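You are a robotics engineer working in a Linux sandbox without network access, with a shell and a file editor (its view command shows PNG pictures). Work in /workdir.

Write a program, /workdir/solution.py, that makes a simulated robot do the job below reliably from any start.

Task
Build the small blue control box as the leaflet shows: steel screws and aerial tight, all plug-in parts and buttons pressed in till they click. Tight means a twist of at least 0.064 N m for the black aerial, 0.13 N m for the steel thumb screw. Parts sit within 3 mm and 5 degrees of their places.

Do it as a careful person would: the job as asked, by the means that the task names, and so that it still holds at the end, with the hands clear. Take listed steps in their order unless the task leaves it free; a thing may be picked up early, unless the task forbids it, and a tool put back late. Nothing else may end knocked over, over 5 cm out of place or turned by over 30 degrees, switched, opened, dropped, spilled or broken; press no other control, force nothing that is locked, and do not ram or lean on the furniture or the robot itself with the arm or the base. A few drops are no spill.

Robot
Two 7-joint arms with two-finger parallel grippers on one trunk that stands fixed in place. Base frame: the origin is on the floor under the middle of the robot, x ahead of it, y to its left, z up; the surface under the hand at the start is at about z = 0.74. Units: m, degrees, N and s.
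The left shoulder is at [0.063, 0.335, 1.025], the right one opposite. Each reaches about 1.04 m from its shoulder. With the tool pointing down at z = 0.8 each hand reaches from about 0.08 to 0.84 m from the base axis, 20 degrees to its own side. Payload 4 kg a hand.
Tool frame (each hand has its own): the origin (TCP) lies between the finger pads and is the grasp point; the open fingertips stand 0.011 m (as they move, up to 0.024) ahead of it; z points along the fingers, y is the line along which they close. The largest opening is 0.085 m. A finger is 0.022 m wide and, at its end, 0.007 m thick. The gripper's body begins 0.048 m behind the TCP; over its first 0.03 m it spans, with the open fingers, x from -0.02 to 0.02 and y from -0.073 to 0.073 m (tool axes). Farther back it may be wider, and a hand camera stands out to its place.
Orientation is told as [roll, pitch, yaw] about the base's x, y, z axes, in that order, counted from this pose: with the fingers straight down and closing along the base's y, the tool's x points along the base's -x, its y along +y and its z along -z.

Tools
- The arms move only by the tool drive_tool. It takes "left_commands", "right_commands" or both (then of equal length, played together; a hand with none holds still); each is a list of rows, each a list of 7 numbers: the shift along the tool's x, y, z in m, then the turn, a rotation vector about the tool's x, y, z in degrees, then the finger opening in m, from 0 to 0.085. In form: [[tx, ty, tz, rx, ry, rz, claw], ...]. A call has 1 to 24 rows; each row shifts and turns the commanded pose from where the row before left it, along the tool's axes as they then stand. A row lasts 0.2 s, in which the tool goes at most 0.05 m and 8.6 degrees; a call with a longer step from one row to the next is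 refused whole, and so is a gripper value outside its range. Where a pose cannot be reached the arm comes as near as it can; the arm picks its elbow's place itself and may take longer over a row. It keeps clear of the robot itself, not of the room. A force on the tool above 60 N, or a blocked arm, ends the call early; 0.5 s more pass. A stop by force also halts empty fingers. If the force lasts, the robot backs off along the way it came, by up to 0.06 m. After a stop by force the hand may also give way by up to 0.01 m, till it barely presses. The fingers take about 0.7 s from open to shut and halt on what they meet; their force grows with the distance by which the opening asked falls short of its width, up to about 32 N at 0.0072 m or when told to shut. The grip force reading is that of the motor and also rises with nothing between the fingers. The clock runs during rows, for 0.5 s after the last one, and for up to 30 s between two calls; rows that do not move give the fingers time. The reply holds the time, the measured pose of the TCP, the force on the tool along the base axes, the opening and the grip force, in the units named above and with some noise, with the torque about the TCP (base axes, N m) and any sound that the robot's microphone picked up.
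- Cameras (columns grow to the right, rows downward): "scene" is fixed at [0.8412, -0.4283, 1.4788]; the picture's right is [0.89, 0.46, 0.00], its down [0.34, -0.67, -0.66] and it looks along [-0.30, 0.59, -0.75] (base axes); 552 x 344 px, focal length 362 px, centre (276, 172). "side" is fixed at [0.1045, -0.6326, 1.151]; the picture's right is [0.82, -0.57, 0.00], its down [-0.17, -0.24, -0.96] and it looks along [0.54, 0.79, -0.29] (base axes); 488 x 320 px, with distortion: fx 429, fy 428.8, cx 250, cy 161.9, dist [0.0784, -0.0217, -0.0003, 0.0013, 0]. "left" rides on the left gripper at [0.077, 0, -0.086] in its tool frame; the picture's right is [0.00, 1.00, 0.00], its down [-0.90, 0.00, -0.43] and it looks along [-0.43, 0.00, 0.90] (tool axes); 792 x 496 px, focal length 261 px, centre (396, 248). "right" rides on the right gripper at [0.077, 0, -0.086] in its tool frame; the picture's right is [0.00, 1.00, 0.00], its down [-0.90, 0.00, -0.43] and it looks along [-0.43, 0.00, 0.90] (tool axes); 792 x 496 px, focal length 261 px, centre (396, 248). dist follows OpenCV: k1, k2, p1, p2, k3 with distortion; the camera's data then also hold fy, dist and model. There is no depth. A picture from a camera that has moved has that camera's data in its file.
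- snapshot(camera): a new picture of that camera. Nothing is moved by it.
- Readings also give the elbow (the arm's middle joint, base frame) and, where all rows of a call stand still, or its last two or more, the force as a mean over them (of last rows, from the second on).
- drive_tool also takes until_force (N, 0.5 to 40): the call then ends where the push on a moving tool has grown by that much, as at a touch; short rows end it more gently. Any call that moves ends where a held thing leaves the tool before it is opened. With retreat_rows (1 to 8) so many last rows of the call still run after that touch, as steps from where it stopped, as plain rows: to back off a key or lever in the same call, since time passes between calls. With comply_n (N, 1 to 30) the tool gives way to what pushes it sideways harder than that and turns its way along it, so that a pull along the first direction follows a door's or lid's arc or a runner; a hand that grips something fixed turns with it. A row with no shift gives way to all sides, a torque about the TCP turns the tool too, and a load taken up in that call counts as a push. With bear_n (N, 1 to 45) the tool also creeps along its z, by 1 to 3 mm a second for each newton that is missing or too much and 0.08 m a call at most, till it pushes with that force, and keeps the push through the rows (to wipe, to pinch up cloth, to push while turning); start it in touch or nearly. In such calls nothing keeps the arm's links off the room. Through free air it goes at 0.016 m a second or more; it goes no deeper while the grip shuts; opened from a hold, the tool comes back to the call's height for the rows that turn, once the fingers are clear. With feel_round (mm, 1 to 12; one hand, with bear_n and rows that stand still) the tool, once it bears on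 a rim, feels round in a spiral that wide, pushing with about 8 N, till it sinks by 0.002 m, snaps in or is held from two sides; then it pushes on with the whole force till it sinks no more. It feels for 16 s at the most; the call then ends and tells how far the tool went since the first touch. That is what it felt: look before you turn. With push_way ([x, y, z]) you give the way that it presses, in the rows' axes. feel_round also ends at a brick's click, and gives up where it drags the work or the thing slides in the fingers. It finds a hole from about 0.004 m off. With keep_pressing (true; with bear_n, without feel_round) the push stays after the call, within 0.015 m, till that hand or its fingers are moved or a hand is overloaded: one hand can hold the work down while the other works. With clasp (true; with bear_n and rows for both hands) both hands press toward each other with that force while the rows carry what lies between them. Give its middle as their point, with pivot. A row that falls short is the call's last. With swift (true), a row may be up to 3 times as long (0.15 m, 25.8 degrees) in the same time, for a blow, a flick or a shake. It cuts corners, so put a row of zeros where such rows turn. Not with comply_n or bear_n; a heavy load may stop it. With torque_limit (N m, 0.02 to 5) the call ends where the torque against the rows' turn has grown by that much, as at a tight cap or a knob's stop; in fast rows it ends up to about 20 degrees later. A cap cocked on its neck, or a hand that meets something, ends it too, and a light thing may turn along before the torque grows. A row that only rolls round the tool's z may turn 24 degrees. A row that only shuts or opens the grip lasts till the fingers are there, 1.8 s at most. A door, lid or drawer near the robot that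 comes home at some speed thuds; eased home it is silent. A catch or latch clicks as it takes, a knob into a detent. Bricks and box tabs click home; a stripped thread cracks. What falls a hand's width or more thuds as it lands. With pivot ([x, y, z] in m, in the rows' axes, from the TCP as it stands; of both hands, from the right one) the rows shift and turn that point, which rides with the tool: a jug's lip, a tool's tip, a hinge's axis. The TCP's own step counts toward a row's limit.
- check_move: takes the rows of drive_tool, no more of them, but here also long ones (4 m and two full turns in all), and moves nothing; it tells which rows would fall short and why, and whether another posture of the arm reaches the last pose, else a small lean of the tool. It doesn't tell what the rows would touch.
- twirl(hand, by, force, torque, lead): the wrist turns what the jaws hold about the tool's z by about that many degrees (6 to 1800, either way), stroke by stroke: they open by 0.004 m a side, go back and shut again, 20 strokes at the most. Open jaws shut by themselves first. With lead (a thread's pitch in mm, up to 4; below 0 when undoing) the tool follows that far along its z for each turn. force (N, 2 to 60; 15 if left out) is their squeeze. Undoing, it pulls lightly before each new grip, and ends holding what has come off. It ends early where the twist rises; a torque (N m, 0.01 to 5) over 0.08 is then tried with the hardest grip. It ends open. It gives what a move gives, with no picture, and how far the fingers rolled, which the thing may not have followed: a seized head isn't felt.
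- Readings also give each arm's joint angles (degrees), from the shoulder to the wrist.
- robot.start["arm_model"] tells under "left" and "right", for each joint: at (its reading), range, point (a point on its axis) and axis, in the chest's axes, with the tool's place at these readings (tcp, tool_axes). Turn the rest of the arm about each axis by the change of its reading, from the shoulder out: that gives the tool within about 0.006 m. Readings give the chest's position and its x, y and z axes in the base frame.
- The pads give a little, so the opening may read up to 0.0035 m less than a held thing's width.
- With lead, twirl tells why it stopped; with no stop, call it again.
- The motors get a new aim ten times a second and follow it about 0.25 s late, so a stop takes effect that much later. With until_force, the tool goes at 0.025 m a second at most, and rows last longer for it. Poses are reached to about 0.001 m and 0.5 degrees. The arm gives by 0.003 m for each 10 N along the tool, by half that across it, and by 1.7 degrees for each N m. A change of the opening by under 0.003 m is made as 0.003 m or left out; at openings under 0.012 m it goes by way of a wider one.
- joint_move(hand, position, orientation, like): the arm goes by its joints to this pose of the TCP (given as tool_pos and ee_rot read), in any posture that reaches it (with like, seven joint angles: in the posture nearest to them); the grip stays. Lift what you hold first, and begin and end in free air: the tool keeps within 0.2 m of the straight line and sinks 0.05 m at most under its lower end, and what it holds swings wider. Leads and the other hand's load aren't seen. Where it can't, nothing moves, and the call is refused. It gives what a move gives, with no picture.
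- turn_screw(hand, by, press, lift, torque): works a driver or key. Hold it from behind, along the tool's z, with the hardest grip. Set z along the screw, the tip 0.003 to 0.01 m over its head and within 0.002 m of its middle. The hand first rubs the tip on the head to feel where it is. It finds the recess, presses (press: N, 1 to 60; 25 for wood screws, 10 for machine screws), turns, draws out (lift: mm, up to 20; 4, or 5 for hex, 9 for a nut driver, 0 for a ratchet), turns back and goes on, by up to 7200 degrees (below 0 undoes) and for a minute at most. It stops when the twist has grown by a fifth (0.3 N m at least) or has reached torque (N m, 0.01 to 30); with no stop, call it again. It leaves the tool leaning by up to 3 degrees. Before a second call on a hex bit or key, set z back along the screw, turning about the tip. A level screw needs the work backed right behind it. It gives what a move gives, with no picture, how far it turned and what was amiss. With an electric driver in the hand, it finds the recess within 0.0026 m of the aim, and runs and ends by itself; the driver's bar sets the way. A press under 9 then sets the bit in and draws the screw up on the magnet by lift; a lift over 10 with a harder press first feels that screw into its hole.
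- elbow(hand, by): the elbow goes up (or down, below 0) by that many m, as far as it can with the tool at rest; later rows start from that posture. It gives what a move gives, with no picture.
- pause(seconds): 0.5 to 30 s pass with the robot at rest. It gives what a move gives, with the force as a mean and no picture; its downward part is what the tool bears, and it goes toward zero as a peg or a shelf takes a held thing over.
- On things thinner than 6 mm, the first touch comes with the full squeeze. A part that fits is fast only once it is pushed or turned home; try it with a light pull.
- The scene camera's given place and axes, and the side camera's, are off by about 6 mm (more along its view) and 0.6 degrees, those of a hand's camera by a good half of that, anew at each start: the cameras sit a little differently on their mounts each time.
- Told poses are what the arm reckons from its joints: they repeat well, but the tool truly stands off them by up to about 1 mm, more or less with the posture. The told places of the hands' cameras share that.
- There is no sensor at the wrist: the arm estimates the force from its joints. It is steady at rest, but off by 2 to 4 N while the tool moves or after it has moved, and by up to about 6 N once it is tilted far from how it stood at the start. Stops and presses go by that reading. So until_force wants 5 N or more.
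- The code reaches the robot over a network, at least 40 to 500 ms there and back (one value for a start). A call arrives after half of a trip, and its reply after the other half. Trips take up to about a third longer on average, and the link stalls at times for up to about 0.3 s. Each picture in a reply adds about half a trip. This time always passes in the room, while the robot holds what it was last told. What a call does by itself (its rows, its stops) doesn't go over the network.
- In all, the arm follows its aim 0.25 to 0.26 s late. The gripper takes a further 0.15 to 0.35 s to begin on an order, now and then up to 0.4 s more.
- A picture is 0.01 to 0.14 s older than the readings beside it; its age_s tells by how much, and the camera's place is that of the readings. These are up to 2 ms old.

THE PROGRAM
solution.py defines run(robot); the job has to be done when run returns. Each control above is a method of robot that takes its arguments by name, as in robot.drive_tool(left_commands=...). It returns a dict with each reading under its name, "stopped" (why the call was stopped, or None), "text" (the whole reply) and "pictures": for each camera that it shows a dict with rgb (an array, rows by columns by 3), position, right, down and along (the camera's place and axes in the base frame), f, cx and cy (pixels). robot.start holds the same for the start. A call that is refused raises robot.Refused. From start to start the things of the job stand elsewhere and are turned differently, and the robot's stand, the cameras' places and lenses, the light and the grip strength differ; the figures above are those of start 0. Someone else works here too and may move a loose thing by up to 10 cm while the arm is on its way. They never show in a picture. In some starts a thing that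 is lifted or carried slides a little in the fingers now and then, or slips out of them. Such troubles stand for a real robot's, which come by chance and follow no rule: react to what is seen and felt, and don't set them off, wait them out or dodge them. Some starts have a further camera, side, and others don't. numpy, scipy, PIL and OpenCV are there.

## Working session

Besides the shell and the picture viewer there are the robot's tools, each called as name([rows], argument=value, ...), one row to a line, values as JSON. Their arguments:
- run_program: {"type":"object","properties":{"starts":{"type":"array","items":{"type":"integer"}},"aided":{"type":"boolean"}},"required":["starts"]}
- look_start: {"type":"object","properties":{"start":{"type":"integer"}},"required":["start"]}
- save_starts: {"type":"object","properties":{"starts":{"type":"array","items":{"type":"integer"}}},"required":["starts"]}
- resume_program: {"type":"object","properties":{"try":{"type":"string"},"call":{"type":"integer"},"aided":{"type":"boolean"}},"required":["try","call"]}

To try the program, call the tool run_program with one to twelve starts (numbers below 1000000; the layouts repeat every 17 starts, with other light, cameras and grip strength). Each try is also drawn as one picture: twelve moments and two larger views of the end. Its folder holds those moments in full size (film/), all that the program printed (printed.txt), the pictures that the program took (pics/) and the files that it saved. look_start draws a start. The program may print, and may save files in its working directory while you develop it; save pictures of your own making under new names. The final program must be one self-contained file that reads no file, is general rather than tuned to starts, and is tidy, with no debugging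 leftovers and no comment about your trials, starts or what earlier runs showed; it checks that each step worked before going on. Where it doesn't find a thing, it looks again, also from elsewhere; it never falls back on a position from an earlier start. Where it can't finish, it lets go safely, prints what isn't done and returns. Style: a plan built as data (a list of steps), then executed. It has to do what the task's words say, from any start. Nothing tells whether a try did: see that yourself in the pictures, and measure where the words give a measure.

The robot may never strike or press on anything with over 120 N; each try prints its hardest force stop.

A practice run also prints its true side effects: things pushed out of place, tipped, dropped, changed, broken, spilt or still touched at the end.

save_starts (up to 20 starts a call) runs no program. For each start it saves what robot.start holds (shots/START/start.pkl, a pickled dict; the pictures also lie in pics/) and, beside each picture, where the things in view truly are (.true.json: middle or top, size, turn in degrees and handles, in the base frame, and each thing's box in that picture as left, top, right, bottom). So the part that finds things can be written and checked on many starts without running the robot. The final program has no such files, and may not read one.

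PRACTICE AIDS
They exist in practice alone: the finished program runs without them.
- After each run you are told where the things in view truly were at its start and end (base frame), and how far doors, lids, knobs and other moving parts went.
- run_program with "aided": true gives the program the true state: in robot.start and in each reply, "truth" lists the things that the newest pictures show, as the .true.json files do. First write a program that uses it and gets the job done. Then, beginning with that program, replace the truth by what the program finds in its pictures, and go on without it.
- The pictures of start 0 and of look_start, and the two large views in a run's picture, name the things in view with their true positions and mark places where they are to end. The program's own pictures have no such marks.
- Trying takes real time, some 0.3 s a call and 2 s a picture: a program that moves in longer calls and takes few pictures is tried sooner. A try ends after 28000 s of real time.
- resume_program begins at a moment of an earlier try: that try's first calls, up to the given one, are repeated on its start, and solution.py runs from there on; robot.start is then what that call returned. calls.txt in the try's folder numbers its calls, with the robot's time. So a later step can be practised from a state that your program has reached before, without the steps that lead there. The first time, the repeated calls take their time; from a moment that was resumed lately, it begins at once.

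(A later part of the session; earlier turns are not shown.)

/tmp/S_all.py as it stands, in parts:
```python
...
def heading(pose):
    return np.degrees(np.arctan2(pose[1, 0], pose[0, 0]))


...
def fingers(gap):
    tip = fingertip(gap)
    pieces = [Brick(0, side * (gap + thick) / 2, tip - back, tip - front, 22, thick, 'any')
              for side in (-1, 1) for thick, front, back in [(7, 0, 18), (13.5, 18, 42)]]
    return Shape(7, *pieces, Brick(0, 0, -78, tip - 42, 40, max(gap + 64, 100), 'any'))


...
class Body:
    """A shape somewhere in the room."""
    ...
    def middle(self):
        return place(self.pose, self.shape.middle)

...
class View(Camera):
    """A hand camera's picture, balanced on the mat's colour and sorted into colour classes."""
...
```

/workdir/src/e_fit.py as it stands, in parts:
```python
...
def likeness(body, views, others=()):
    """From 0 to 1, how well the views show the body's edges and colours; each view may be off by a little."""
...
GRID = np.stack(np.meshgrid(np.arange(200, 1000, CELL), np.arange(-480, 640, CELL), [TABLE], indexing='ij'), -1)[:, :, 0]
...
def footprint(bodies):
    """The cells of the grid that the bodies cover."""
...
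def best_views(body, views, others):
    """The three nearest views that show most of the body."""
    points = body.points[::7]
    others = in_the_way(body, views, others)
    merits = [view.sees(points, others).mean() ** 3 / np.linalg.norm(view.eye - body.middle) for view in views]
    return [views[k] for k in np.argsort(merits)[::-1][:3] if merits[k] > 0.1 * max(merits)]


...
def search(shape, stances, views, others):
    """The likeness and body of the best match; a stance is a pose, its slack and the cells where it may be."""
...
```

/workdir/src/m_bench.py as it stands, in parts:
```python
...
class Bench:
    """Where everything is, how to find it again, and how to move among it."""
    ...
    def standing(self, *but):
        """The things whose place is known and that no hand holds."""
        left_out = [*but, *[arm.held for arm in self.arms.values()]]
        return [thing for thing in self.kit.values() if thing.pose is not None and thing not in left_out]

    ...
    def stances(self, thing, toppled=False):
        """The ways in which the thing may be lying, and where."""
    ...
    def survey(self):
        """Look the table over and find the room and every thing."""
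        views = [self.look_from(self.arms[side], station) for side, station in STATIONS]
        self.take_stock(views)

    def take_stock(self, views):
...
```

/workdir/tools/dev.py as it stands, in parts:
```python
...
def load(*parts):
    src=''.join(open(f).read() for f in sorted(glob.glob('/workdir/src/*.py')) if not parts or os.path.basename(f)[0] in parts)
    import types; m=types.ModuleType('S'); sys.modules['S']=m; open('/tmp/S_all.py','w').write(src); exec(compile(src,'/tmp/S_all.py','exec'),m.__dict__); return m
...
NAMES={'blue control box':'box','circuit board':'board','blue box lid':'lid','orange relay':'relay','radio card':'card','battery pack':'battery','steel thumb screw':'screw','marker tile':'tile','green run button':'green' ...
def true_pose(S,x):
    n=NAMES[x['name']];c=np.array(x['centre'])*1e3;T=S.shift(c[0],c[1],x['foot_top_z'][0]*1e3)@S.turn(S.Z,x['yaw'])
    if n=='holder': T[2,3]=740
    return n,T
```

```bash
cd /workdir && cat src/c_hand.py src/d_view.py src/e_fit.py
```

```text
OPEN = 85.0
WRIST = Shape(14, Drum(0, 0, -350, -55, 47, 'any'), Brick(65, 0, -115, -72, 70, 50, 'any'),
              Brick(10, 0, -200, -115, 140, 90, 'any'))


def fingertip(gap):
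    """How far the fingertips stand ahead of the grasp point."""
    return np.sqrt(57.15 ** 2 - (gap / 2 - 5.5) ** 2) - 33.04


@lru_cache(maxsize=None)
def fingers(gap):
    tip = fingertip(gap)
    pieces = [Brick(0, side * (gap + thick) / 2, tip - back, tip - front, 22, thick, 'any')
              for side in (-1, 1) for thick, front, back in [(7, 0, 18), (13.5, 18, 42)]]
    return Shape(7, *pieces, Brick(0, 0, -78, tip - 42, 40, max(gap + 64, 100), 'any'))


@dataclass(eq=False)
class Body:
    """A shape somewhere in the room."""
    shape: Shape
    pose: np.ndarray = None

    @property
    def middle(self):
        return place(self.pose, self.shape.middle)

    @property
    def points(self):
        return place(self.pose, np.vstack([self.shape.edge_points, self.shape.skin]))

    def nudged(self, step):
        """The body after a twist about its middle."""
        return Body(self.shape, shift(self.middle) @ twist(step) @ shift(-self.middle) @ self.pose)

    def gap_to(self, points):
        return self.shape.gap_to(place(inverse(self.pose), points))

    def hides(self, points, eye):
        back = inverse(self.pose)
        return self.shape.hides(place(back, points), place(back, eye), skin=-1.0)


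# ---------------------------------------------------------------- pictures

MOUNT = shift(76.8, 0, -86.2) @ turn(Y, -25.5) @ turn(Z, 90)
MAT = np.array([0.435, 0.55, 0.5])

# Once the mat is brought to its own colour: hue; saturation and value facing up; the same facing sideways.
COLOURS = {
    'mat': [(110, 180), (0.1, 0.4), (0.15, 0.9), (0.1, 0.4), (0.15, 0.9)],
    'blue': [(205, 250), (0.22, 1), (0.05, 9), (0.25, 1), (0.05, 9)],
    'yellow': [(41, 72), (0.3, 1), (0.4, 9), (0.3, 1), (0.15, 9)],
    'orange': [(17, 40), (0.3, 1), (0.4, 9), (0.3, 1), (0.15, 9)],
    'red': [(-25, 16), (0.3, 1), (0.3, 9), (0.3, 1), (0.1, 9)],
    'purple': [(255, 320), (0.18, 1), (0.2, 9), (0.1, 1), (0.05, 9)],
    'green': [(95, 143), (0.17, 1), (0.15, 9), (0.2, 1), (0.1, 9)],
    'white': [(-30, 330), (0, 0.17), (0.68, 9), (0, 0.22), (0.25, 9)],
    'steel': [(-30, 330), (0, 0.13), (0.48, 9), (0, 0.36), (0.12, 9)],
    'grey': [(-30, 330), (0, 0.11), (0.33, 0.85), (0, 0.14), (0.15, 0.7)],
    'black': [(-30, 330), (0, 0.15), (0, 0.58), (0, 0.45), (0, 0.33)],
}

# Edges of one open finger in the tool frame, each from end to end with the finger on its right.
FINGER_EDGES = np.array([
    [9.91, -50.48, 9.04, 9.62, -44.33, 9.14], [4.9, -42.57, 11.22, -9.93, -42.83, 11.51],
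    [-11.29, -42.71, 8.51, -11.05, -42.54, -21.92], [11.94, -70.38, -65.65, 11.73, -73.79, -40.51],
    [17.03, -28.98, -67.53, 16.96, -38.54, -56.32], [16.47, -30.26, -47.83, 16.67, -20.65, -59.07],
    [-12.24, -62.28, -38.41, -12.44, -60.37, -54.21], [6.66, -69.07, -33.67, 6.8, -63.3, -31.79],
    [9.17, -19.63, -47.79, 10.17, -11.55, -48.33], [8.65, -12.7, -47.27, 10.3, -6.33, -48.63],
    [6.64, -56.01, -19.46, 6.89, -55.76, -9.13]]).reshape(-1, 2, 3)


def sample(image, pixels):
    pixels = pixels.astype(np.float32)
    return cv2.remap(image, pixels[..., 0], pixels[..., 1], cv2.INTER_CUBIC, borderMode=cv2.BORDER_REPLICATE)


class Camera:
    """A pinhole at a pose."""

    def __init__(self, picture, pose):
        self.pose = pose
        self.focal = picture['f']
        self.centre = np.array([picture['cx'], picture['cy']]) - 0.5
        self.frame = np.array(picture['rgb'].shape[1::-1])

    @property
    def eye(self):
        return self.pose[:3, 3]

    def project(self, points):
        ahead = (points - self.eye) @ self.pose[:3, :3]
        return self.centre + self.focal * ahead[..., :2] / np.maximum(ahead[..., 2:], 1)

    def across(self, points, tangents):
        """Pixels of edge points, the edges' normals there, and how far a millimetre's shift moves each edge."""
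        pixels = self.project(points)
        along = unit(self.project(points + 0.1 * tangents) - pixels)
        normals = np.column_stack([along[:, 1], -along[:, 0]])
        rates = np.column_stack([np.sum((self.project(points + 0.1 * axis) - pixels) * normals, 1) for axis in (X, Y, Z)])
        return pixels, normals, 10 * rates


def nearest_edges(image, pixels, normals, reach, rising=False):
    """How far along each normal the likeliest edge lies, and its contrast."""
    steps = np.arange(-np.ceil(reach) - 1, np.ceil(reach) + 1.1, 0.5)
    lines = pixels[:, None] + normals[:, None] * steps[:, None]
    aside = (normals[:, ::-1] * [-1, 1])[:, None]
    profile = sum(sample(image, lines + k * aside) for k in (-1, 0, 1)) / 3
    slope = profile[:, 2:] - profile[:, :-2]
    slope = slope.mean(2) if rising else np.linalg.norm(slope, axis=2)
    before, here, after = slope[:, :-2], slope[:, 1:-1], slope[:, 2:]
    peaks = np.maximum(here, 0) * (here >= before) * (here > after)
    best = np.arange(len(pixels)), np.argmax(np.sqrt(peaks) * np.exp(-(steps[2:-2] / reach) ** 2), 1)
    nudge = (before - after)[best] / (before + after - 2 * here - 1e-9)[best] / 4
    return steps[2:-2][best[1]] + nudge.clip(-0.25, 0.25), peaks[best] / (profile[:, 2:-2][best].max(1) + 0.2)


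def levers(points, rates):
    """How far each edge moves in its picture for each of the six parts of a twist."""
    return np.hstack([rates, np.radians(np.cross(points, rates))])


def settle(rows, offsets, weights, reach, slack, moved):
    """The small step that best lays the edges on those found, at a cost for leaving the first guess."""
    rows = rows * slack
    step = np.zeros(len(slack))
    for scale in reach * np.array([1, 0.5, 0.3, 0.25, 0.25]):
        weighted = rows.T * weights / (1 + ((offsets - rows @ step) / scale) ** 2)
        step = np.linalg.solve(weighted @ rows + np.eye(len(slack)), weighted @ offsets - moved / (slack + 1e-9))
    return step * slack


def calibrate(picture):
    """Where a hand's camera sits in the tool frame, from its picture of the open fingers."""
    image = cv2.GaussianBlur(picture['rgb'].max(2).astype(np.float32) / 255, (0, 0), 0.5)
    edges = np.vstack([FINGER_EDGES, FINGER_EDGES[:, ::-1] * [1, -1, 1]])
    tangents = np.repeat(edges[:, 1] - edges[:, 0], 10, 0)
    points = np.repeat(edges[:, 0], 10, 0) + tangents * np.tile(np.linspace(0, 1, 10), len(edges))[:, None]
    points, tangents = place(inverse(MOUNT), points), unit(tangents) @ MOUNT[:3, :3]
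    camera = Camera(picture, np.eye(4))
    _, normals, _ = camera.across(points, tangents)
    guesses = np.array(list(product(*[np.arange(-8, 8.1, 0.8)] * 2, np.arange(-12, 12.1, 1.5))))
    pixels = camera.project(points + guesses[:, None])
    slopes = np.gradient(cv2.GaussianBlur(np.log(image + 0.04), (0, 0), 2))[::-1]
    rises = sum(sample(slope, pixels) * normal for slope, normal in zip(slopes, normals.T))
    moved = np.r_[guesses[rises.clip(-0.08, 0.12).mean(1).argmax()], 0, 0, 0]
    for reach in (8, 5, 3, 2, 2, 2):
        now = place(twist(moved), points)
        pixels, normals, rates = camera.across(now, tangents)
        offsets, contrasts = nearest_edges(np.dstack([image] * 2), pixels, normals, reach, rising=True)
        weights = 10.0 * (contrasts > 0.06) * (pixels[:, 1] < camera.frame[1] - 4)
        moved += settle(levers(now, rates), offsets, weights, reach * 0.7, np.array([3, 3, 5, 0.4, 0.4, 0.4]), moved)
    return MOUNT @ inverse(twist(moved)) @ shift(0, 0, -1.1)


class View(Camera):
    """A hand camera's picture, balanced on the mat's colour and sorted into colour classes."""

    def __init__(self, picture, pose, hand):
        super().__init__(picture, pose)
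        self.hand = hand
        self.clear = np.pad(np.ones(self.frame[::-1] - 6, np.uint8), 3)
        for block in hand.shape.blocks:
            corners = place(hand.pose, np.array(list(product(*(block + [[-1], [1]]).T))))
            cv2.fillConvexPoly(self.clear, cv2.convexHull(self.project(corners).astype(np.int32)), 0)
        rgb = cv2.GaussianBlur(picture['rgb'].astype(np.float32), (0, 0), 0.6)
        spots = np.array(list(product(range(280, 800, 8), range(-300, 400, 8), [TABLE])))
        colours = self.look_up(rgb, spots[self.open_to(spots)])
        greenish = colours[(colours.argmax(1) == 1) & (colours[:, 1] > 50)]
        self.image = rgb * (MAT / (np.median(greenish, 0) if len(greenish) > 20 else 255 * MAT)).astype(np.float32)
        hue, saturation, value = cv2.split(cv2.cvtColor(self.image, cv2.COLOR_RGB2HSV))
        hue = (hue + 30) % 360 - 30
        saturation *= value / (value + 0.03)
        self.classes = np.zeros(hue.shape, np.int32)
        for index, (ranges, side) in enumerate(product(COLOURS.values(), ([0, 1, 2], [0, 3, 4]))):
            member = np.ones(hue.shape, bool)
            for plane, (low, high) in zip((hue, saturation, value), np.take(ranges, side, 0)):
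                member &= (plane >= low) & (plane <= high)
            self.classes |= member.astype(np.int32) << index

    def look_up(self, plane, points):
        pixels = np.clip(self.project(points) + 0.5, 0, self.frame - 1).astype(int)
        return plane[pixels[..., 1], pixels[..., 0]]

    def open_to(self, points):
        """Whether far points fall in the picture and beside the fingers."""
        return self.look_up(self.clear, points) > 0

    def sees(self, points, others=()):
        pixels = self.project(points)
        seen = np.all((pixels > 4) & (pixels < self.frame - 5), 1)
        for body in [self.hand, *others]:
            seen[seen] = ~body.hides(points[seen], self.eye)
        return seen

    def shows(self, points, flags):
        """Whether the pixel of each point is in one of the flagged colour classes."""
        return self.look_up(self.classes, points) & flags > 0

    def edges(self, body, others, reach):
        """The body's edge points in sight, their rates, and the offsets and weights of the edges near them."""
        points, tangents = body.shape.outline(place(inverse(body.pose), self.eye))
        points, tangents = place(body.pose, points), tangents @ body.pose[:3, :3].T
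        seen = self.sees(points, others)
        if not seen.any():
            return np.zeros((0, 3)), np.zeros((0, 3)), np.zeros(0), np.zeros(0)
        pixels, normals, rates = self.across(points[seen], tangents[seen])
        offsets, contrasts = nearest_edges(self.image, pixels, normals, reach)
        return points[seen], rates, offsets, np.clip((contrasts - 0.025) / 0.08, 0, 1)

    def colours(self, body, others):
        """For the body's coloured skin in sight: how squarely it faces the camera, and whether its colour is right."""
        shape = body.shape
        points, normals = place(body.pose, shape.skin), shape.normals @ body.pose[:3, :3].T
        facing = np.sum(normals * unit(self.eye - points), 1)
        seen = (facing > 0.1) & (shape.colours != 'any')
        seen[seen] = ~shape.hides(shape.skin[seen], place(inverse(body.pose), self.eye)) & self.sees(points[seen], others)
        return facing[seen], self.shows(points[seen], colour_flags(shape.colours[seen]) << (normals[seen, 2] < 0.7))


def colour_flags(colours):
    """The flag of each colour facing up; the next higher flag stands for it facing sideways."""
    return (np.asarray(colours)[..., None] == list(COLOURS)) @ 4 ** np.arange(len(COLOURS))


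# ---------------------------------------------------------------- finding things

LEVEL = np.array([10, 10, 0, 0, 0, 15.0])
LOOSE = np.array([10, 10, 6, 10, 10, 15.0])


def in_the_way(body, views, others):
    """Those of the others that stand near the lines of sight to the body."""
    lines = np.vstack([np.linspace(body.middle, view.eye, 12) for view in views])
    return [other for other in others
            if np.linalg.norm(lines - other.middle, axis=1).min() < other.shape.size + body.shape.size]


def fit(body, views, others=(), slack=LEVEL, reaches=(6, 4, 2.5, 2, 1.5)):
    """The body moved so that its edges lie on those in the views."""
    others = in_the_way(body, views, others)
    moved = np.zeros(6)
    for reach in reaches:
        points, rates, offsets, weights = map(np.concatenate, zip(*[view.edges(body, others, reach) for view in views]))
        step = settle(levers(points - body.middle, rates), offsets, 2 * weights, reach, slack, moved)
        body = body.nudged(step)
        moved += step
    return body


def likeness(body, views, others=()):
    """From 0 to 1, how well the views show the body's edges and colours; each view may be off by a little."""
    others = in_the_way(body, views, others)
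    edges, colours = [], []
    for view in views:
        own = fit(body, [view], others, np.array([0.4, 0.4, 0.4, 0, 0, 0]), (3,))
        _, _, offsets, weights = view.edges(own, others, 2)
        edges.append(weights * np.exp(-(offsets / 1.1) ** 2))
        colours.append(view.colours(own, others))
    edges, (facing, right) = np.concatenate(edges), np.hstack(colours)
    return edges.sum() / (len(edges) + 3) * (facing @ right) / (facing.sum() + 1)


CELL = 4
GRID = np.stack(np.meshgrid(np.arange(200, 1000, CELL), np.arange(-480, 640, CELL), [TABLE], indexing='ij'), -1)[:, :, 0]


def on_grid(plane, points):
    cells = np.clip(np.round((points[..., :2] - GRID[0, 0, :2]) / CELL), 0, np.array(plane.shape) - 1).astype(int)
    return plane[cells[..., 0], cells[..., 1]]


def footprint(bodies):
    """The cells of the grid that the bodies cover."""
    cells = np.zeros(GRID.shape[:2], np.uint8)
    for body in bodies:
        outline = np.round((body.points - GRID[0, 0]) / CELL)[:, 1::-1].astype(np.int32)
        cv2.fillConvexPoly(cells, cv2.convexHull(outline), 1)
    return cells > 0


def best_views(body, views, others):
    """The three nearest views that show most of the body."""
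    points = body.points[::7]
    others = in_the_way(body, views, others)
    merits = [view.sees(points, others).mean() ** 3 / np.linalg.norm(view.eye - body.middle) for view in views]
    return [views[k] for k in np.argsort(merits)[::-1][:3] if merits[k] > 0.1 * max(merits)]


def likely_spots(body, views, cells):
    """Where in these cells a patch of the body's colour and size stands out at the height of its top."""
    points = GRID + (body.points[:, 2].max() - TABLE) * Z
    hits, looks = np.zeros((2, *GRID.shape[:2]))
    for view in views:
        seen = view.open_to(points)
        hits += seen & view.shows(points, colour_flags(body.shape.tops).sum())
        looks += seen
    share = cells * hits / (looks + 0.3)
    width = np.sqrt(np.prod(np.ptp(body.points[:, :2], axis=0))) / CELL
    contrast = ndimage.gaussian_filter(share, width / 4) - ndimage.gaussian_filter(share, width)
    peaks = (contrast == ndimage.maximum_filter(contrast, int(width) + 2)) & (contrast > max(0.03, 0.2 * contrast.max()))
    return GRID[peaks][np.argsort(-contrast[peaks])[:10]]


def align(body, views):
    """The body shifted and turned on the table so that its colours fall best on those in the views."""
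    shape = body.shape
    picks = np.flatnonzero(shape.colours != 'any')
    picks = picks[::1 + len(picks) // 250]
    upright = shape.round and body.pose[2, 2] > 0.99
    for pitch, yaws in [(shape.size / 6, range(0, 360, 15)), (shape.size / 20, range(-12, 13, 4))]:
        offsets = pitch * np.array(list(product(range(-3, 4), range(-3, 4), [0])))
        poses = [body.nudged(np.r_[0, 0, 0, yaw * Z]).pose for yaw in ([0] if upright else yaws)]
        scores = np.zeros((len(poses), len(offsets)))
        for (index, pose), view in product(enumerate(poses), views):
            points, normals = place(pose, shape.skin[picks]), shape.normals[picks] @ pose[:3, :3].T
            facing = np.sum(normals * unit(view.eye - points), 1)
            front = facing > 0
            flags = colour_flags(shape.colours[picks[front]]) << (normals[front, 2] < 0.7)
            scores[index] += (view.shows(points[front] + offsets[:, None], flags) - 0.5) @ facing[front]
        index, offset = np.unravel_index(scores.argmax(), scores.shape)
        body = Body(shape, shift(offsets[offset]) @ poses[index])
    return body


def best_of(bodies, views, others, slack=LEVEL, reaches=(6, 4, 2.5, 2, 1.5)):
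    """The likeness and the fitted body of whichever first guess comes out best."""
    fits = [fit(body, views, others, slack, reaches) for body in bodies]
    return max([(likeness(body, views, others), body) for body in fits], key=lambda pair: pair[0])


def quarter_turns(body):
    spin = shift(body.shape.middle)
    return [Body(body.shape, body.pose @ spin @ turn(Z, yaw) @ inverse(spin))
            for yaw in ([0] if body.shape.round else range(0, 360, 90))]


def search(shape, stances, views, others):
    """The likeness and body of the best match; a stance is a pose, its slack and the cells where it may be."""
    best, chosen = (0.0, None), []
    for pose, slack, cells in stances:
        body = Body(shape, pose)
        for spot in likely_spots(body, views, cells):
            guess = Body(shape, shift(*(spot - body.middle)[:2], 0) @ body.pose)
            near = best_views(guess, views, others)
            if near:
                match = best_of([align(guess, near)], near, others, slack, (9, 6, 4, 2.5, 2))
                if match[0] > best[0] and all(other.gap_to(match[1].middle[None]) > 0 for other in others):
                    best, chosen = match, [near, others, slack]
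    return best_of(quarter_turns(best[1]), *chosen) if chosen else best
```

```bash
cd /workdir && cat src/f_room.py src/g_parts.py src/k_kin.py src/l_arm.py src/m_bench.py
```

```text
class Room:
    """What stays where it is: the wall on the left, the leaflets that lean back, other kit on the table."""

    WALL_BEHIND_MAT = 45
    LEAFLET_SLOPE = np.tan(np.radians(30))
    FLOOR = colour_flags(['mat', 'yellow']).sum()

    def __init__(self, views, bodies):
        self.mat = np.any([view.open_to(GRID) & view.shows(GRID, self.FLOOR) for view in views], 0)
        patches, _ = ndimage.label(ndimage.grey_opening(self.mat, size=3))
        table = (patches == np.bincount(patches[patches > 0]).argmax()) | footprint(bodies)
        self.beyond = ndimage.grey_opening(~table, size=21)
        edge = np.median([row[inside, 1].max() for row, inside in zip(GRID, ~self.beyond) if inside.any()])
        self.wall = edge + self.WALL_BEHIND_MAT
        leaflets = self.beyond & (GRID[..., 0] > 700) & (GRID[..., 1] < edge - 10)
        self.to_leaflet = CELL * ndimage.distance_transform_edt(~leaflets)
        self.clutter = np.zeros((0, 3))

    def note_clutter(self, views, bodies):
        """Keep the points over the table where every view shows something other than the mat or the bodies."""
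        voxels = GRID + np.arange(0, 80, 6)[:, None, None, None] * Z
        seen, empty = np.zeros((2, *voxels.shape[:3]), bool)
        for view in views:
            known = (view.classes & self.FLOOR > 0).astype(np.uint8)
            for body in bodies:
                cv2.fillConvexPoly(known, cv2.convexHull(view.project(body.points).astype(np.int32)), 1)
            known = cv2.dilate(known, np.ones((5, 5), np.uint8))
            ground = view.eye + (voxels - view.eye) * (view.eye[2] - TABLE) / (view.eye[2] - voxels[..., 2:])
            in_sight = view.open_to(voxels)
            seen |= in_sight
            empty |= in_sight & ((view.look_up(known, voxels) > 0) | on_grid(self.beyond, ground))
        self.clutter = voxels[ndimage.binary_opening(seen & ~empty, np.ones((1, 2, 2)))]

    def gap_to(self, points):
        feet = points - (points[:, 2:] - TABLE) * self.LEAFLET_SLOPE * X
        return np.minimum(self.wall - points[:, 1], 0.85 * on_grid(self.to_leaflet, feet) - 6)


# ---------------------------------------------------------------- the kit

ANY_YAW = tuple(range(0, 360, 15))
ALONG, ACROSS = (0, 180), (90, 270)


@dataclass
class Grip:
    """The fingers close over this width round the centre, at one of the yaws, their tips past it by the depth."""
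    centre: tuple
    depth: float
    width: float
    yaws: tuple = ANY_YAW


@dataclass
class Seat:
    """A part's place on its host. Above it, the part stops at `rim` if it misses and at `meets` if it enters."""
    host: str
    at: tuple
    rim: float
    meets: float = 0.0
    yaws: tuple = ANY_YAW


@dataclass(eq=False)
class Thing(Body):
    name: str = ''
    grips: tuple = ()
    seat: Seat = None
    perch: tuple = ()
    fitted: bool = False


def new_kit():
    """All things by name, the large ones first. A perch is a thing to stand on, and the height on it."""
    walls = [Grip((0, y, 36), 10, 3, ALONG) for y in (-53.5, 53.5)] + [Grip((x, 0, 36), 10, 3, ACROSS) for x in (-78.5, 78.5)]
    kit = {
        'box': Thing(BOX, grips=walls),
        'lid': Thing(LID, grips=[Grip((-4, 18, 18), 6, 38)], seat=Seat('box', (0, 0, 38), 6, yaws=(0,))),
        'holder': Thing(HOLDER),
        'board': Thing(BOARD, grips=[Grip((-3, -2, 16), 3.5, 20, ALONG), Grip((-3, -2, 16), 3.5, 16, ACROSS)],
                       seat=Seat('box', (16, -4, 12), 7, yaws=(0,)), perch=('rest', 12)),
        'rest': Thing(REST),
        'battery': Thing(BATTERY, grips=[Grip((0, 0, 20), 8, 50, ALONG), Grip((0, 0, 21), 5, 22, ACROSS)],
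                         seat=Seat('box', (-52, 6, 6), 7, 6, ALONG)),
        'relay': Thing(RELAY, grips=[Grip((0, 0, 20), 7, 22, ALONG), Grip((0, 0, 20), 7, 16, ACROSS)],
                       seat=Seat('board', (25, -8, 5), 6, 2.5, ALONG)),
        'mushroom': Thing(MUSHROOM, grips=[Grip((0, 0, 20), 6, 38)], seat=Seat('lid', (-4, 18, 24), 7, 1)),
        'card': Thing(CARD, grips=[Grip((0, 0, 21), 7, 6, ALONG), Grip((0, 0, 21), 7, 32, ACROSS)],
                      seat=Seat('board', (-3, 25, 4), 7, 5, ALONG), perch=('holder', 6)),
        'aerial': Thing(AERIAL, grips=[Grip((0, 0, 14), 6, 15)], seat=Seat('lid', (-60, 36, 13), 7, 3),
                        perch=('holder', 14)),
        'tile': Thing(TILE, grips=[Grip((0, 0, 11), 4, 26, ALONG + ACROSS)], seat=Seat('lid', (37, 16, 10), 5, 2, (0,))),
    }
    for colour, (x, y) in STEMS.items():
        kit[colour + ' button'] = Thing(button(colour), grips=[Grip((0, 0, 9), 5, 22)], seat=Seat('lid', (x, y, 14), 7, 1))
    for name, (x, y) in zip(('first screw', 'second screw'), CORNERS):
        kit[name] = Thing(SCREW, grips=[Grip((0, 0, 20), 4, 18)], seat=Seat('lid', (x, y, 0), 10, 4))
    return {name: replace(thing, name=name) for name, thing in kit.items()}



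# ---------------------------------------------------------------- arms

class Chain:
    """Kinematics of one arm, for many postures at a time."""

    def __init__(self, start, side):
        model = start['arm_model'][side]
        chest = shift(1000 * np.array(start['chest position']))
        chest[:3, :3] = np.transpose(start['chest axes'])
        tool = shift(1000 * np.array(model['tcp']))
        tool[:3, :3] = Rotation.from_matrix(np.transpose(model['tool_axes'])).as_matrix()
        self.tool = chest @ tool
        self.zero = np.array(model['at'])
        self.limits = np.array(model['range'])
        self.points = place(chest, 1000 * np.array(model['point']))
        self.axes = unit(np.array(model['axis'])) @ chest[:3, :3].T
        self.shoulder = self.points[1]
        self.hand_length = np.linalg.norm(self.tool[:3, 3] - self.points[5])
        self.reach = np.linalg.norm(np.diff(self.points[[1, 3, 5]], axis=0), axis=1).sum()

    def forward(self, postures):
        """Tool poses, joint places and joint axes."""
        frame = np.tile(np.eye(4), (len(postures), 1, 1))
        points, axes = [], []
        for change, point, axis in zip(np.radians(postures - self.zero).T, self.points, self.axes):
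            points.append(frame[:, :3, :3] @ point + frame[:, :3, 3])
            axes.append(frame[:, :3, :3] @ axis)
            cross = np.cross(np.eye(3), axis)
            spin = np.sin(change)[:, None, None] * cross + (1 - np.cos(change))[:, None, None] * (cross @ cross)
            step = np.tile(np.eye(4), (len(postures), 1, 1))
            step[:, :3, :3] += spin
            step[:, :3, 3] = -spin @ point
            frame = frame @ step
        return frame @ self.tool, np.stack(points, 1), np.stack(axes, 1)

    def solve(self, poses, swivel=0.0):
        """Elbow-up postures for the poses, and which of them keep well within the joints' ranges."""
        poses = np.asarray(poses)
        wrist = poses[:, :3, 3] - self.hand_length * poses[:, :3, 2] - self.shoulder
        q = np.tile([0.0, 45.0, swivel, 70.0, 0.0, 65.0, 0.0], (len(poses), 1))
        q[:, 0] = np.degrees(np.arctan2(wrist[:, 1], wrist[:, 0])) * self.axes[0, 2]
        now, _, axes = self.forward(q)
        q[:, 6] = np.degrees(np.arctan2(np.sum(np.cross(now[:, :3, 0], poses[:, :3, 0]) * axes[:, 6], 1),
                                        np.sum(now[:, :3, 0] * poses[:, :3, 0], 1)))
        free = [0, 1, 3, 4, 5, 6]
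        for _ in range(16):
            now, points, axes = self.forward(q)
            spin = Rotation.from_matrix(poses[:, :3, :3] @ now[:, :3, :3].transpose(0, 2, 1)).as_rotvec()
            error = np.hstack([(poses - now)[:, :3, 3] / 1000, spin])
            solved = np.abs(error).max(1) < 3e-4
            if solved.all():
                break
            rates = np.concatenate([np.cross(axes, now[:, None, :3, 3] - points) / 1000, axes], 2)[:, free]
            step = np.linalg.solve(rates @ rates.transpose(0, 2, 1) + 1e-5 * np.eye(6), rates @ error[..., None])
            step = np.degrees(step[..., 0])
            q[:, free] += step * np.minimum(1, 20 / (np.abs(step).max(1, keepdims=True) + 1e-9))
            q[:, 3] = np.maximum(q[:, 3], self.limits[3, 0])
        q[:, 6] = (q[:, 6] + 180) % 360 - 180
        margin = np.array([5, 5, 5, 14, 5, 5, 7])
        return q, solved & np.all((q > self.limits[:, 0] + margin) & (q < self.limits[:, 1] - margin), 1)



class Arm:
    """One arm with its hand and camera. It keeps track of the pose it was sent to and of what it holds."""

    def __init__(self, robot, side):
        self.robot, self.side, self.reply = robot, side, robot.start
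        self.chain = Chain(robot.start, side)
        self.mount = calibrate(robot.start['pictures'][side])
        self.goal, self.opening = self.pose, OPEN
        self.held, self.load, self.width = None, None, 0.0

    def reading(self, name):
        return np.array(self.reply[f'{self.side}_{name}'])

    @property
    def pose(self):
        pose = shift(1000 * self.reading('tool_pos'))
        pose[:3, :3] = Rotation.from_euler('xyz', self.reading('ee_rot'), degrees=True).as_matrix()
        return pose @ DOWN

    @property
    def gap(self):
        return 1000 * self.reading('finger_gap')

    def call(self, control, **arguments):
        try:
            self.reply = getattr(self.robot, control)(**arguments)
        except self.robot.Refused as refusal:
            raise Trouble(f'the {self.side} arm refused a move: {refusal}') from None
        if self.reply['stopped'] or 'out of reach' in self.reply['text']:
            self.goal = self.pose
        if self.held and self.gap < self.width - min(4, self.width / 2):
            thing, self.held = self.held, None
            thing.pose = self.pose @ self.load
            raise Lost(f'the {thing.name} slipped out of the fingers', thing)
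        return self.reply['text']

    def rows(self, rows, **options):
        commands = [[*map(float, row), self.opening / 1000] for row in rows]
        return self.call('drive_tool', **{self.side + '_commands': commands}, **options)

    def drive(self, goal, pace=30.0, rest=0, **options):
        """Go straight to the goal, so many millimetres a row, and stand for some rows. Tells whether it got there."""
        change = inverse(self.goal) @ goal
        spin = rotation(change)
        count = int(np.clip(np.ceil(max(distance(self.goal, goal) / pace, np.linalg.norm(spin) / 6)), 1, 24 - rest))
        rows = [np.r_[change[:3, 3] @ turn(spin, k / count)[:3, :3] / 1000, spin] / count for k in range(count)]
        self.goal = goal
        self.rows(rows + [np.zeros(6)] * rest, **options)
        return self.goal is goal

    def rise(self, height):
        self.drive(shift(0, 0, height) @ self.goal, pace=15)

    def swing(self, goal, posture):
        """Go to the goal by the joints."""
        orientation = Rotation.from_matrix((goal @ DOWN)[:3, :3]).as_euler('xyz', degrees=True)
        self.goal = goal
        try:
            self.call('joint_move', hand=self.side, position=(goal[:3, 3] / 1000).tolist(),
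                      orientation=orientation.tolist(), like=posture.tolist())
        finally:
            if distance(self.pose, goal) > 10:
                self.goal = self.pose
        if self.goal is not goal:
            raise Trouble(f'the {self.side} arm was stopped on its way')

    def set_opening(self, opening):
        self.opening = min(opening, OPEN)
        self.rows([np.zeros(6)])

    def press(self, force, **options):
        """Bear down with this force. Tells whether something clicked."""
        text = self.rows([np.zeros(6)] * 5, bear_n=force, push_way=(-Z @ self.goal[:3, :3]).tolist(), **options)
        self.goal = self.pose
        return clicked(text)

    def twirl(self, degrees, torque):
        """Turn what is between the fingers clockwise. Tells whether the twist rose to the torque."""
        self.held = None
        text = self.call('twirl', hand=self.side, by=degrees, force=15, torque=torque, lead=0.8)
        self.goal, self.opening = self.pose, float(self.gap)
        return 'rose to the torque' in text

    def look(self):
        self.call('pause', seconds=0.5)
        picture = self.robot.snapshot(camera=self.side)['pictures'][self.side]
        tool = shift(self.pose[:3, 3])
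        axes = Rotation.from_matrix(np.transpose([picture['right'], picture['down'], picture['along']]))
        tool[:3, :3] = axes.as_matrix() @ MOUNT[:3, :3].T
        gap = self.width if self.held else self.gap
        return View(picture, tool @ self.mount, Body(fingers(round(float(gap))), tool))


def clicked(text):
    return any(line.startswith('heard') and ('snap' in line or 'click' in line) for line in text.splitlines())


# ---------------------------------------------------------------- knowing the bench and moving over it

PARKS = {'left': hand_pose(250, 290, 1000, 180), 'right': hand_pose(280, -380, 1000, 180)}
LANE = [(400, 0), (490, 20), (600, 20), (710, 20)]
STATIONS = [(side, hand_pose(x, y, 920, 180, lean))
            for side, y, way in [('left', 310, 1), ('left', 110, -1), ('right', -120, 1)] for x, lean in LANE[::way]]
HUB = np.array([450.0, 60.0])
FOUND = 0.45
ROOMY = 10.0


class Bench:
    """Where everything is, how to find it again, and how to move among it."""

    def __init__(self, robot):
        self.arms = {side: Arm(robot, side) for side in ('left', 'right')}
        self.kit = new_kit()
        self.room = None

    def standing(self, *but):
        """The things whose place is known and that no hand holds."""
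        left_out = [*but, *[arm.held for arm in self.arms.values()]]
        return [thing for thing in self.kit.values() if thing.pose is not None and thing not in left_out]

    def cloud(self, *but):
        return np.vstack([self.room.clutter] + [thing.points for thing in self.standing(*but)])

    def clearance(self, tool, gap, cloud, load=None):
        """How far the hand at this pose, and a load in it, keep from the room and the cloud; ROOMY at most."""
        least = ROOMY
        for body in [Body(fingers(round(gap)), tool), Body(WRIST, tool)] + ([load] if load else []):
            hull = place(body.pose, body.shape.edge_points)
            if body is not load and hull[:, 2].min() < TABLE + 1.5:
                return -1.0
            near = cloud[np.all((cloud > hull.min(0) - ROOMY) & (cloud < hull.max(0) + ROOMY), 1)]
            least = min(least, self.room.gap_to(hull).min(), body.gap_to(near).min(initial=ROOMY))
        return least

    def path_is_clear(self, arm, postures):
        legs = [np.linspace(a, b, 2 + int(np.abs(b - a).max() / 2)) for a, b in zip(postures, postures[1:])]
        tools, joints, _ = arm.chain.forward(np.vstack(legs))
        cloud = self.cloud()

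        def clearance(tool):
            load = arm.held and Body(arm.held.shape, tool @ arm.load)
            return self.clearance(tool, max(arm.gap, arm.width * bool(arm.held)), cloud, load)

        margin = min(clearance(tools[0]), clearance(tools[-1])) - 2
        return joints[:, 3:6, 1].max() < max(self.room.wall - 45, joints[0, 3, 1] + 1) and all(
            clearance(tool) >= margin for tool in tools)

    def travel(self, arm, goal):
        """Bring the hand to the goal along the lowest clear way, with the other arm out of it."""
        for other in self.arms.values():
            if other is not arm and goal is not PARKS[arm.side] and other.goal is not PARKS[other.side]:
                self.travel(other, PARKS[other.side])
        ways = sorted(product((0, 100, 125, 150, 180, 220), (0, 0.15, 0.4, 0.8)), key=lambda way: way[0] + 300 * way[1])
        for height, pull in ways:
            detours = [shift(pull * (HUB - end[:2, 3]), max(0, TABLE + height - end[2, 3])) for end in (arm.goal, goal)]
            poses = [detour @ end for detour, end in zip(detours, (arm.goal, goal)) if detour[:3, 3].any()] + [goal]
            postures, reached = arm.chain.solve(poses)
            if reached.all() and (not self.room or self.path_is_clear(arm, [arm.reading('joint angles'), *postures])):
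                for pose, posture in zip(poses, postures):
                    arm.swing(pose, posture)
                return
        raise Trouble(f'the {arm.side} arm has no clear way')

    def look_from(self, arm, station):
        self.travel(arm, station)
        if arm.opening < OPEN:
            arm.set_opening(OPEN)
        return arm.look()

    def stances(self, thing, toppled=False):
        """The ways in which the thing may be lying, and where."""
        others = self.standing(thing)
        table = ~self.room.beyond if self.room else np.ones(GRID.shape[:2], bool)
        free = table & ~footprint([other for other in others if other.name != 'rest'])
        stances = [(shift(0, 0, TABLE), LEVEL, free)]
        if thing.perch:
            support, height = self.kit[thing.perch[0]], thing.perch[1]
            if support.name == 'rest':
                stances += [(shift(0, 0, TABLE + height), LEVEL, free), (shift(0, 0, TABLE + height / 2), LOOSE, free)]
            else:
                stances.append((shift(0, 0, TABLE + height), LEVEL, footprint([support])))
        return stances

    def spot(self, thing, views, toppled=False):
        """Search the views for the thing and note its pose. Tells whether it is there."""
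        score, body = search(thing.shape, self.stances(thing, toppled), views, self.standing(thing))
        if score >= FOUND:
            thing.pose = body.pose
        return score >= FOUND

    def survey(self):
        """Look the table over and find the room and every thing."""
        views = [self.look_from(self.arms[side], station) for side, station in STATIONS]
        self.take_stock(views)

    def take_stock(self, views):
        things = list(self.kit.values())
        for thing in things[:4]:
            self.spot(thing, views)
        self.room = Room(views, self.standing())
        for thing in things[4:]:
            self.spot(thing, views)
        self.room.note_clutter(views, self.standing())
```

```bash
cd /workdir && cat tools/stock.py tools/dev.py tools/dv.py tools/build.py tools/tail_survey.py; ls runs | tail -30; ls runs/021_start17; ls start0/pics
```

```text
import sys; sys.path.insert(0,'/workdir/tools')
from dv import *
S=load('a','b','c','d','e','f','g','k','l','m')
class R: pass
for s in map(int,sys.argv[1:]):
    t0=time.time();d,V,cal=views(S,s);r=R();r.start=pickle.load(open(f'shots/{s}/start.pkl','rb'))
    b=S.Bench(r);b.take_stock(V);txt=[]
    B=[true_pose(S,x)+(x,) for x in d['truth'] if x['name'] in NAMES]
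    for n,t in b.kit.items():
        if t.pose is None: txt.append(n+' NONE');continue
        k='screw' if 'screw' in n else n.split()[0]
        e,T,x=min([(np.linalg.norm(t.middle[:2]-np.array(x['centre'][:2])*1e3),T,x) for m,T,x in B if m==k],key=lambda a:a[0])
        per={'box':360,'lid':360,'board':360,'tile':360,'holder':180,'rest':180,'battery':180,'relay':180,'card':180}.get(k)
        dy=0 if not per else (S.heading(t.pose)-x['yaw']+per/2)%per-per/2
        oth=b.standing(t);sc=S.likeness(t,S.best_views(t,V,oth),oth)
        if e>2.5 or abs(dy)>3 or sc<.55: txt.append(f'{n} {sc:.2f} {e:.0f},{dy:.0f}')
    t1=time.time()-t0
    for n in('first screw','black button','white button','tile','green button','aerial'):
        t=S.replace(b.kit[n]);sc,x=S.search(t.shape,b.stances(t),V,b.standing());txt.append(f'x{n[:5]} {sc:.2f}'+(f'{x.middle.round()}' if sc>.36 else ''))
    print(s,' '.join(txt),'wall',b.room.wall,f'{t1:.0f}s',flush=True)
    h=np.zeros(S.GRID.shape[:2]);c=((b.room.clutter-S.GRID[0,0])/[4,4,1]).round().astype(int);np.maximum.at(h,(c[:,0],c[:,1]),c[:,2]+6)
    im=np.dstack([b.room.beyond*90+(b.room.to_leaflet==0)*100,S.footprint(b.standing())*120,(h>0)*60+h*2.4]).astype(np.uint8)[::-1,::-1]
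    cv2.imwrite(f'/tmp/room{s}.png',cv2.resize(im,None,fx=1.6,fy=1.6,interpolation=0));pickle.dump((b.room.__dict__,{n:t.pose for n,t in b.kit.items()}),open(f'data/bench{s}.pkl','wb'))
    ims=[]
    for n in('first screw','second screw','black button','aerial','tile'):
        t=b.kit[n]
        if t.pose is None: continue
        oth=b.standing(t)
        if S.likeness(t,S.best_views(t,V,oth),oth)<.6 or (n=='aerial' and s in(19,21)):
            r=[draw(S,v,t,oth,zoom=3,size=160) for v in S.best_views(t,V,oth)];r+=[r[0]*0]*(3-len(r));cv2.imwrite(f'/tmp/w{s}_{n[:3]}.png',np.hstack(r))
import sys,pickle,glob,os,time,json
def load(*parts):
    src=''.join(open(f).read() for f in sorted(glob.glob('/workdir/src/*.py')) if not parts or os.path.basename(f)[0] in parts)
    import types; m=types.ModuleType('S'); sys.modules['S']=m; open('/tmp/S_all.py','w').write(src); exec(compile(src,'/tmp/S_all.py','exec'),m.__dict__); return m
import numpy as np
np.set_printoptions(suppress=True,precision=2,linewidth=200)
NAMES={'blue control box':'box','circuit board':'board','blue box lid':'lid','orange relay':'relay','radio card':'card','battery pack':'battery','steel thumb screw':'screw','marker tile':'tile','green run button':'green','white home button':'white','black grip button':'black','red stop mushroom':'mushroom','black aerial':'aerial','board rest':'rest','small parts holder':'holder'}
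def true_pose(S,x):
    n=NAMES[x['name']];c=np.array(x['centre'])*1e3;T=S.shift(c[0],c[1],x['foot_top_z'][0]*1e3)@S.turn(S.Z,x['yaw'])
    if n=='holder': T[2,3]=740
    return n,T
import sys; sys.path.insert(0,'/workdir/tools')
from dev import *
import cv2
def shapes(S): return dict(box=S.BOX,board=S.BOARD,lid=S.LID,relay=S.RELAY,card=S.CARD,battery=S.BATTERY,screw=S.SCREW,tile=S.TILE,green=S.button('green'),white=S.button('white'),black=S.button('black'),mushroom=S.MUSHROOM,aerial=S.AERIAL,rest=S.REST,holder=S.HOLDER)
def told(S,p):
    C=np.eye(4);C[:3,:3]=S.Rotation.from_matrix(np.array([p['right'],p['down'],p['along']]).T).as_matrix();C[:3,3]=np.array(p['position'])*1e3;return C
def views(S,s):
    d=pickle.load(open(f'/workdir/data/s{s}.pkl','rb'));st=pickle.load(open(f'/workdir/shots/{s}/start.pkl','rb'))
    cal={h:S.calibrate(st['pictures'][h]) for h in('left','right')};V=[]
    for p in d['views']:
        T=told(S,p)@S.inverse(S.MOUNT);T[:3,3]=np.array(p['tool'])*1e3
        V.append(S.View(p,T@cal[p['side']],S.Body(S.fingers(85),T)));V[-1].rgb=p['rgb']
    return d,V,cal
def draw(S,v,body,others=(),zoom=3,size=240):
    pts=v.edges(body,others,2)[0];c=v.project(body.middle)
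    A=np.array([[zoom,0,size/2-c[0]*zoom],[0,zoom,size/2-c[1]*zoom]]);im=cv2.warpAffine(np.ascontiguousarray((255*np.clip(v.image,0,1)**.8).astype(np.uint8)[:,:,::-1]),A,(size,size),flags=cv2.INTER_CUBIC)
    for u in v.project(pts)@A[:,:2].T+A[:,2]: cv2.circle(im,(int(u[0]*8),int(u[1]*8)),7,(0,0,255),-1,cv2.LINE_AA,3)
    return im
import glob,sys
src=''.join(open(f).read() for f in sorted(glob.glob('/workdir/src/*.py')))
if len(sys.argv)>1: src+='\n'+open(sys.argv[1]).read()
open('/workdir/solution.py','w').write(src); compile(src,'solution.py','exec'); print(src.count('\n'),'lines')
import pickle
def run(robot):
    rec=[];truth={}
    V=View
    def addt(o):
        t=o['truth']; t=t['things'] if isinstance(t,dict) else t
        for x in t: truth[x['name'],tuple(np.round(x['centre'],2)) if 'screw' in x['name'] or 'jaw' in x['name'] else 0]=x
    snap=robot.snapshot
    class R:
        def __getattr__(s,k): return getattr(robot,k)
        def snapshot(s,**k):
            o=snap(**k);addt(o);s.pic=o['pictures'][k['camera']];return o
    r=R();b=Bench(r)
    for side,st in STATIONS:
        v=b.look_from(b.arms[side],st);rec.append(dict(pic=dict(r.pic),pose=v.pose,tool=v.hand.pose,side=side))
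    pickle.dump(dict(views=rec,truth=list(truth.values()),start=robot.start),open('survey.pkl','wb'))
017_start14
017_start16
017_start17
017_start2
017_start3
017_start5
017_start6
017_start7
017_start9
018_start17
019_start13
019_start18
019_start19
019_start20
019_start21
019_start22
019_start23
019_start24
019_start25
020_start24
021_start17
021_start19
021_start21
021_start26
021_start27
021_start28
021_start29
021_start31
021_start32
021_start33
calls.txt
film
film.png
pics
printed.txt
solution.py
survey.pkl
000_left.json
000_left.png
000_right.json
000_right.png
000_scene.json
000_scene.png
000_side.json
000_side.png
```

View /workdir/start0/pics/000_scene.png

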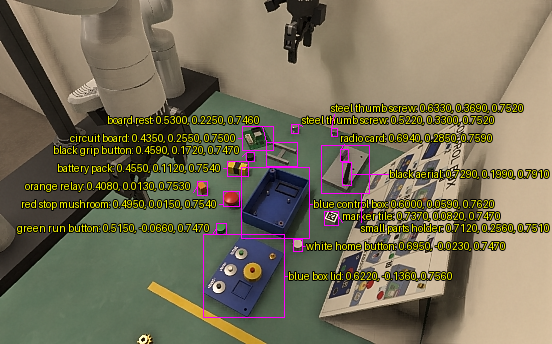

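```bash
cd /workdir && cat > tools/stock2.py <<'E'
import sys; sys.path.insert(0,'/workdir/tools')
from dv import *
S=load('a','b','c','d','e','f','g','k','l','m')
class R: pass
PER={'box':360,'lid':360,'board':360,'tile':360,'holder':180,'rest':180,'battery':180,'relay':180,'card':180}
for s in map(int,sys.argv[1:]):
    t0=time.time();d=pickle.load(open(glob.glob(f'runs/*_start{s}/survey.pkl')[-1],'rb'));r=R();r.start=d['start']
    V=[S.View(v['pic'],v['pose'],S.Body(S.fingers(85),v['tool'])) for v in d['views']]
    b=S.Bench(r);b.take_stock(V);txt=[]
    B=[true_pose(S,x)+(x,) for x in d['truth'] if x['name'] in NAMES]
    es=[]
    for n,t in b.kit.items():
        if t.pose is None:
            sc,x=S.search(t.shape,b.stances(t),V,b.standing());txt.append(n+f' NONE {sc:.2f}');continue
        k='screw' if 'screw' in n else n.split()[0]
        e,T,x=min([(np.linalg.norm(t.middle[:2]-np.array(x['centre'][:2])*1e3),T,x) for m,T,x in B if m==k],key=lambda a:a[0])
        per=PER.get(k);es.append(e)
        dy=0 if not per else (S.heading(t.pose)-x['yaw']+per/2)%per-per/2
        oth=b.standing(t);sc=S.likeness(t,S.best_views(t,V,oth),oth)
        if e>2.5 or abs(dy)>3 or sc<.58: txt.append(f'{n} {sc:.2f} {e:.0f},{dy:.0f}')
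    t1=time.time()-t0
    for n in('first screw','black button','white button','tile','green button','aerial','relay','card','battery','mushroom','board'):
        t=S.replace(b.kit[n]);sc,x=S.search(t.shape,b.stances(t),V,b.standing())
        if sc>.3: txt.append(f'x{n[:5]} {sc:.2f}'+(f'{x.middle.round()}' if sc>.36 else ''))
    print(s,' '.join(txt),'wall',b.room.wall,f'med {np.median(es):.1f} {t1:.0f}s',flush=True)
    h=np.zeros(S.GRID.shape[:2]);c=((b.room.clutter-S.GRID[0,0])/[4,4,1]).round().astype(int);np.maximum.at(h,(c[:,0],c[:,1]),c[:,2]+6)
    im=np.dstack([b.room.beyond*90+(b.room.to_leaflet==0)*100,S.footprint(b.standing())*120,(h>0)*60+h*2.4]).astype(np.uint8)[::-1,::-1]
    cv2.imwrite(f'/tmp/room{s}.png',cv2.resize(im,None,fx=1.2,fy=1.2,interpolation=0));pickle.dump((b.room.__dict__,{n:t.pose for n,t in b.kit.items()}),open(f'data/bench{s}.pkl','wb'))
E
(python3 tools/stock2.py 17 26 27 28 29 & python3 tools/stock2.py 31 32 33 19 21; wait)
```

```text
31 board 0.57 0,0 xfirst 0.33 xblack 0.36[ 782. -265.  748.] xwhite 0.31 wall 541.0 med 0.5 17s
17 board NONE 0.45 xfirst 0.38[ 794. -368.  752.] xblack 0.48[423. 279. 748.] xwhite 0.34 xboard 0.45[435. 256. 752.] wall 445.0 med 1.5 20s
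26 xfirst 0.41[795. 191. 752.] xblack 0.37[ 732. -367.  748.] xwhite 0.33 wall 441.0 med 0.9 16s
32 board 0.52 0,0 second screw NONE 0.27 xblack 0.37[ 549. -435.  748.] xwhite 0.31 xboard 0.33 wall 493.0 med 0.7 16s
33 board 0.57 0,0 xfirst 0.34 xblack 0.39[ 732. -366.  748.] xwhite 0.33 wall 441.0 med 0.6 13s
27 xfirst 0.32 xblack 0.38[ 732. -366.  748.] wall 441.0 med 0.5 17s
19 second screw NONE 0.37 xfirst 0.37[ 544. -417.  752.] xblack 0.36[ 549. -386.  748.] xwhite 0.37[850.  98. 748.] wall 541.0 med 0.8 17s
28 rest NONE 0.10 battery 0.56 1,0 xfirst 0.31 xblack 0.36[ 732. -365.  748.] wall 441.0 med 0.4 19s
29 second screw NONE 0.38 xfirst 0.38[ 842. -265.  752.] xblack 0.36[ 783. -268.  748.] xboard 0.33 wall 545.0 med 0.6 18sTraceback (most recent call last):
  File "/workdir/tools/stock2.py", line 8, in <module>
    V=[S.View(v['pic'],v['pose'],S.Body(S.fingers(85),v['tool'])) for v in d['views']]
              ~^^^^^^^
KeyError: 'pic'
```

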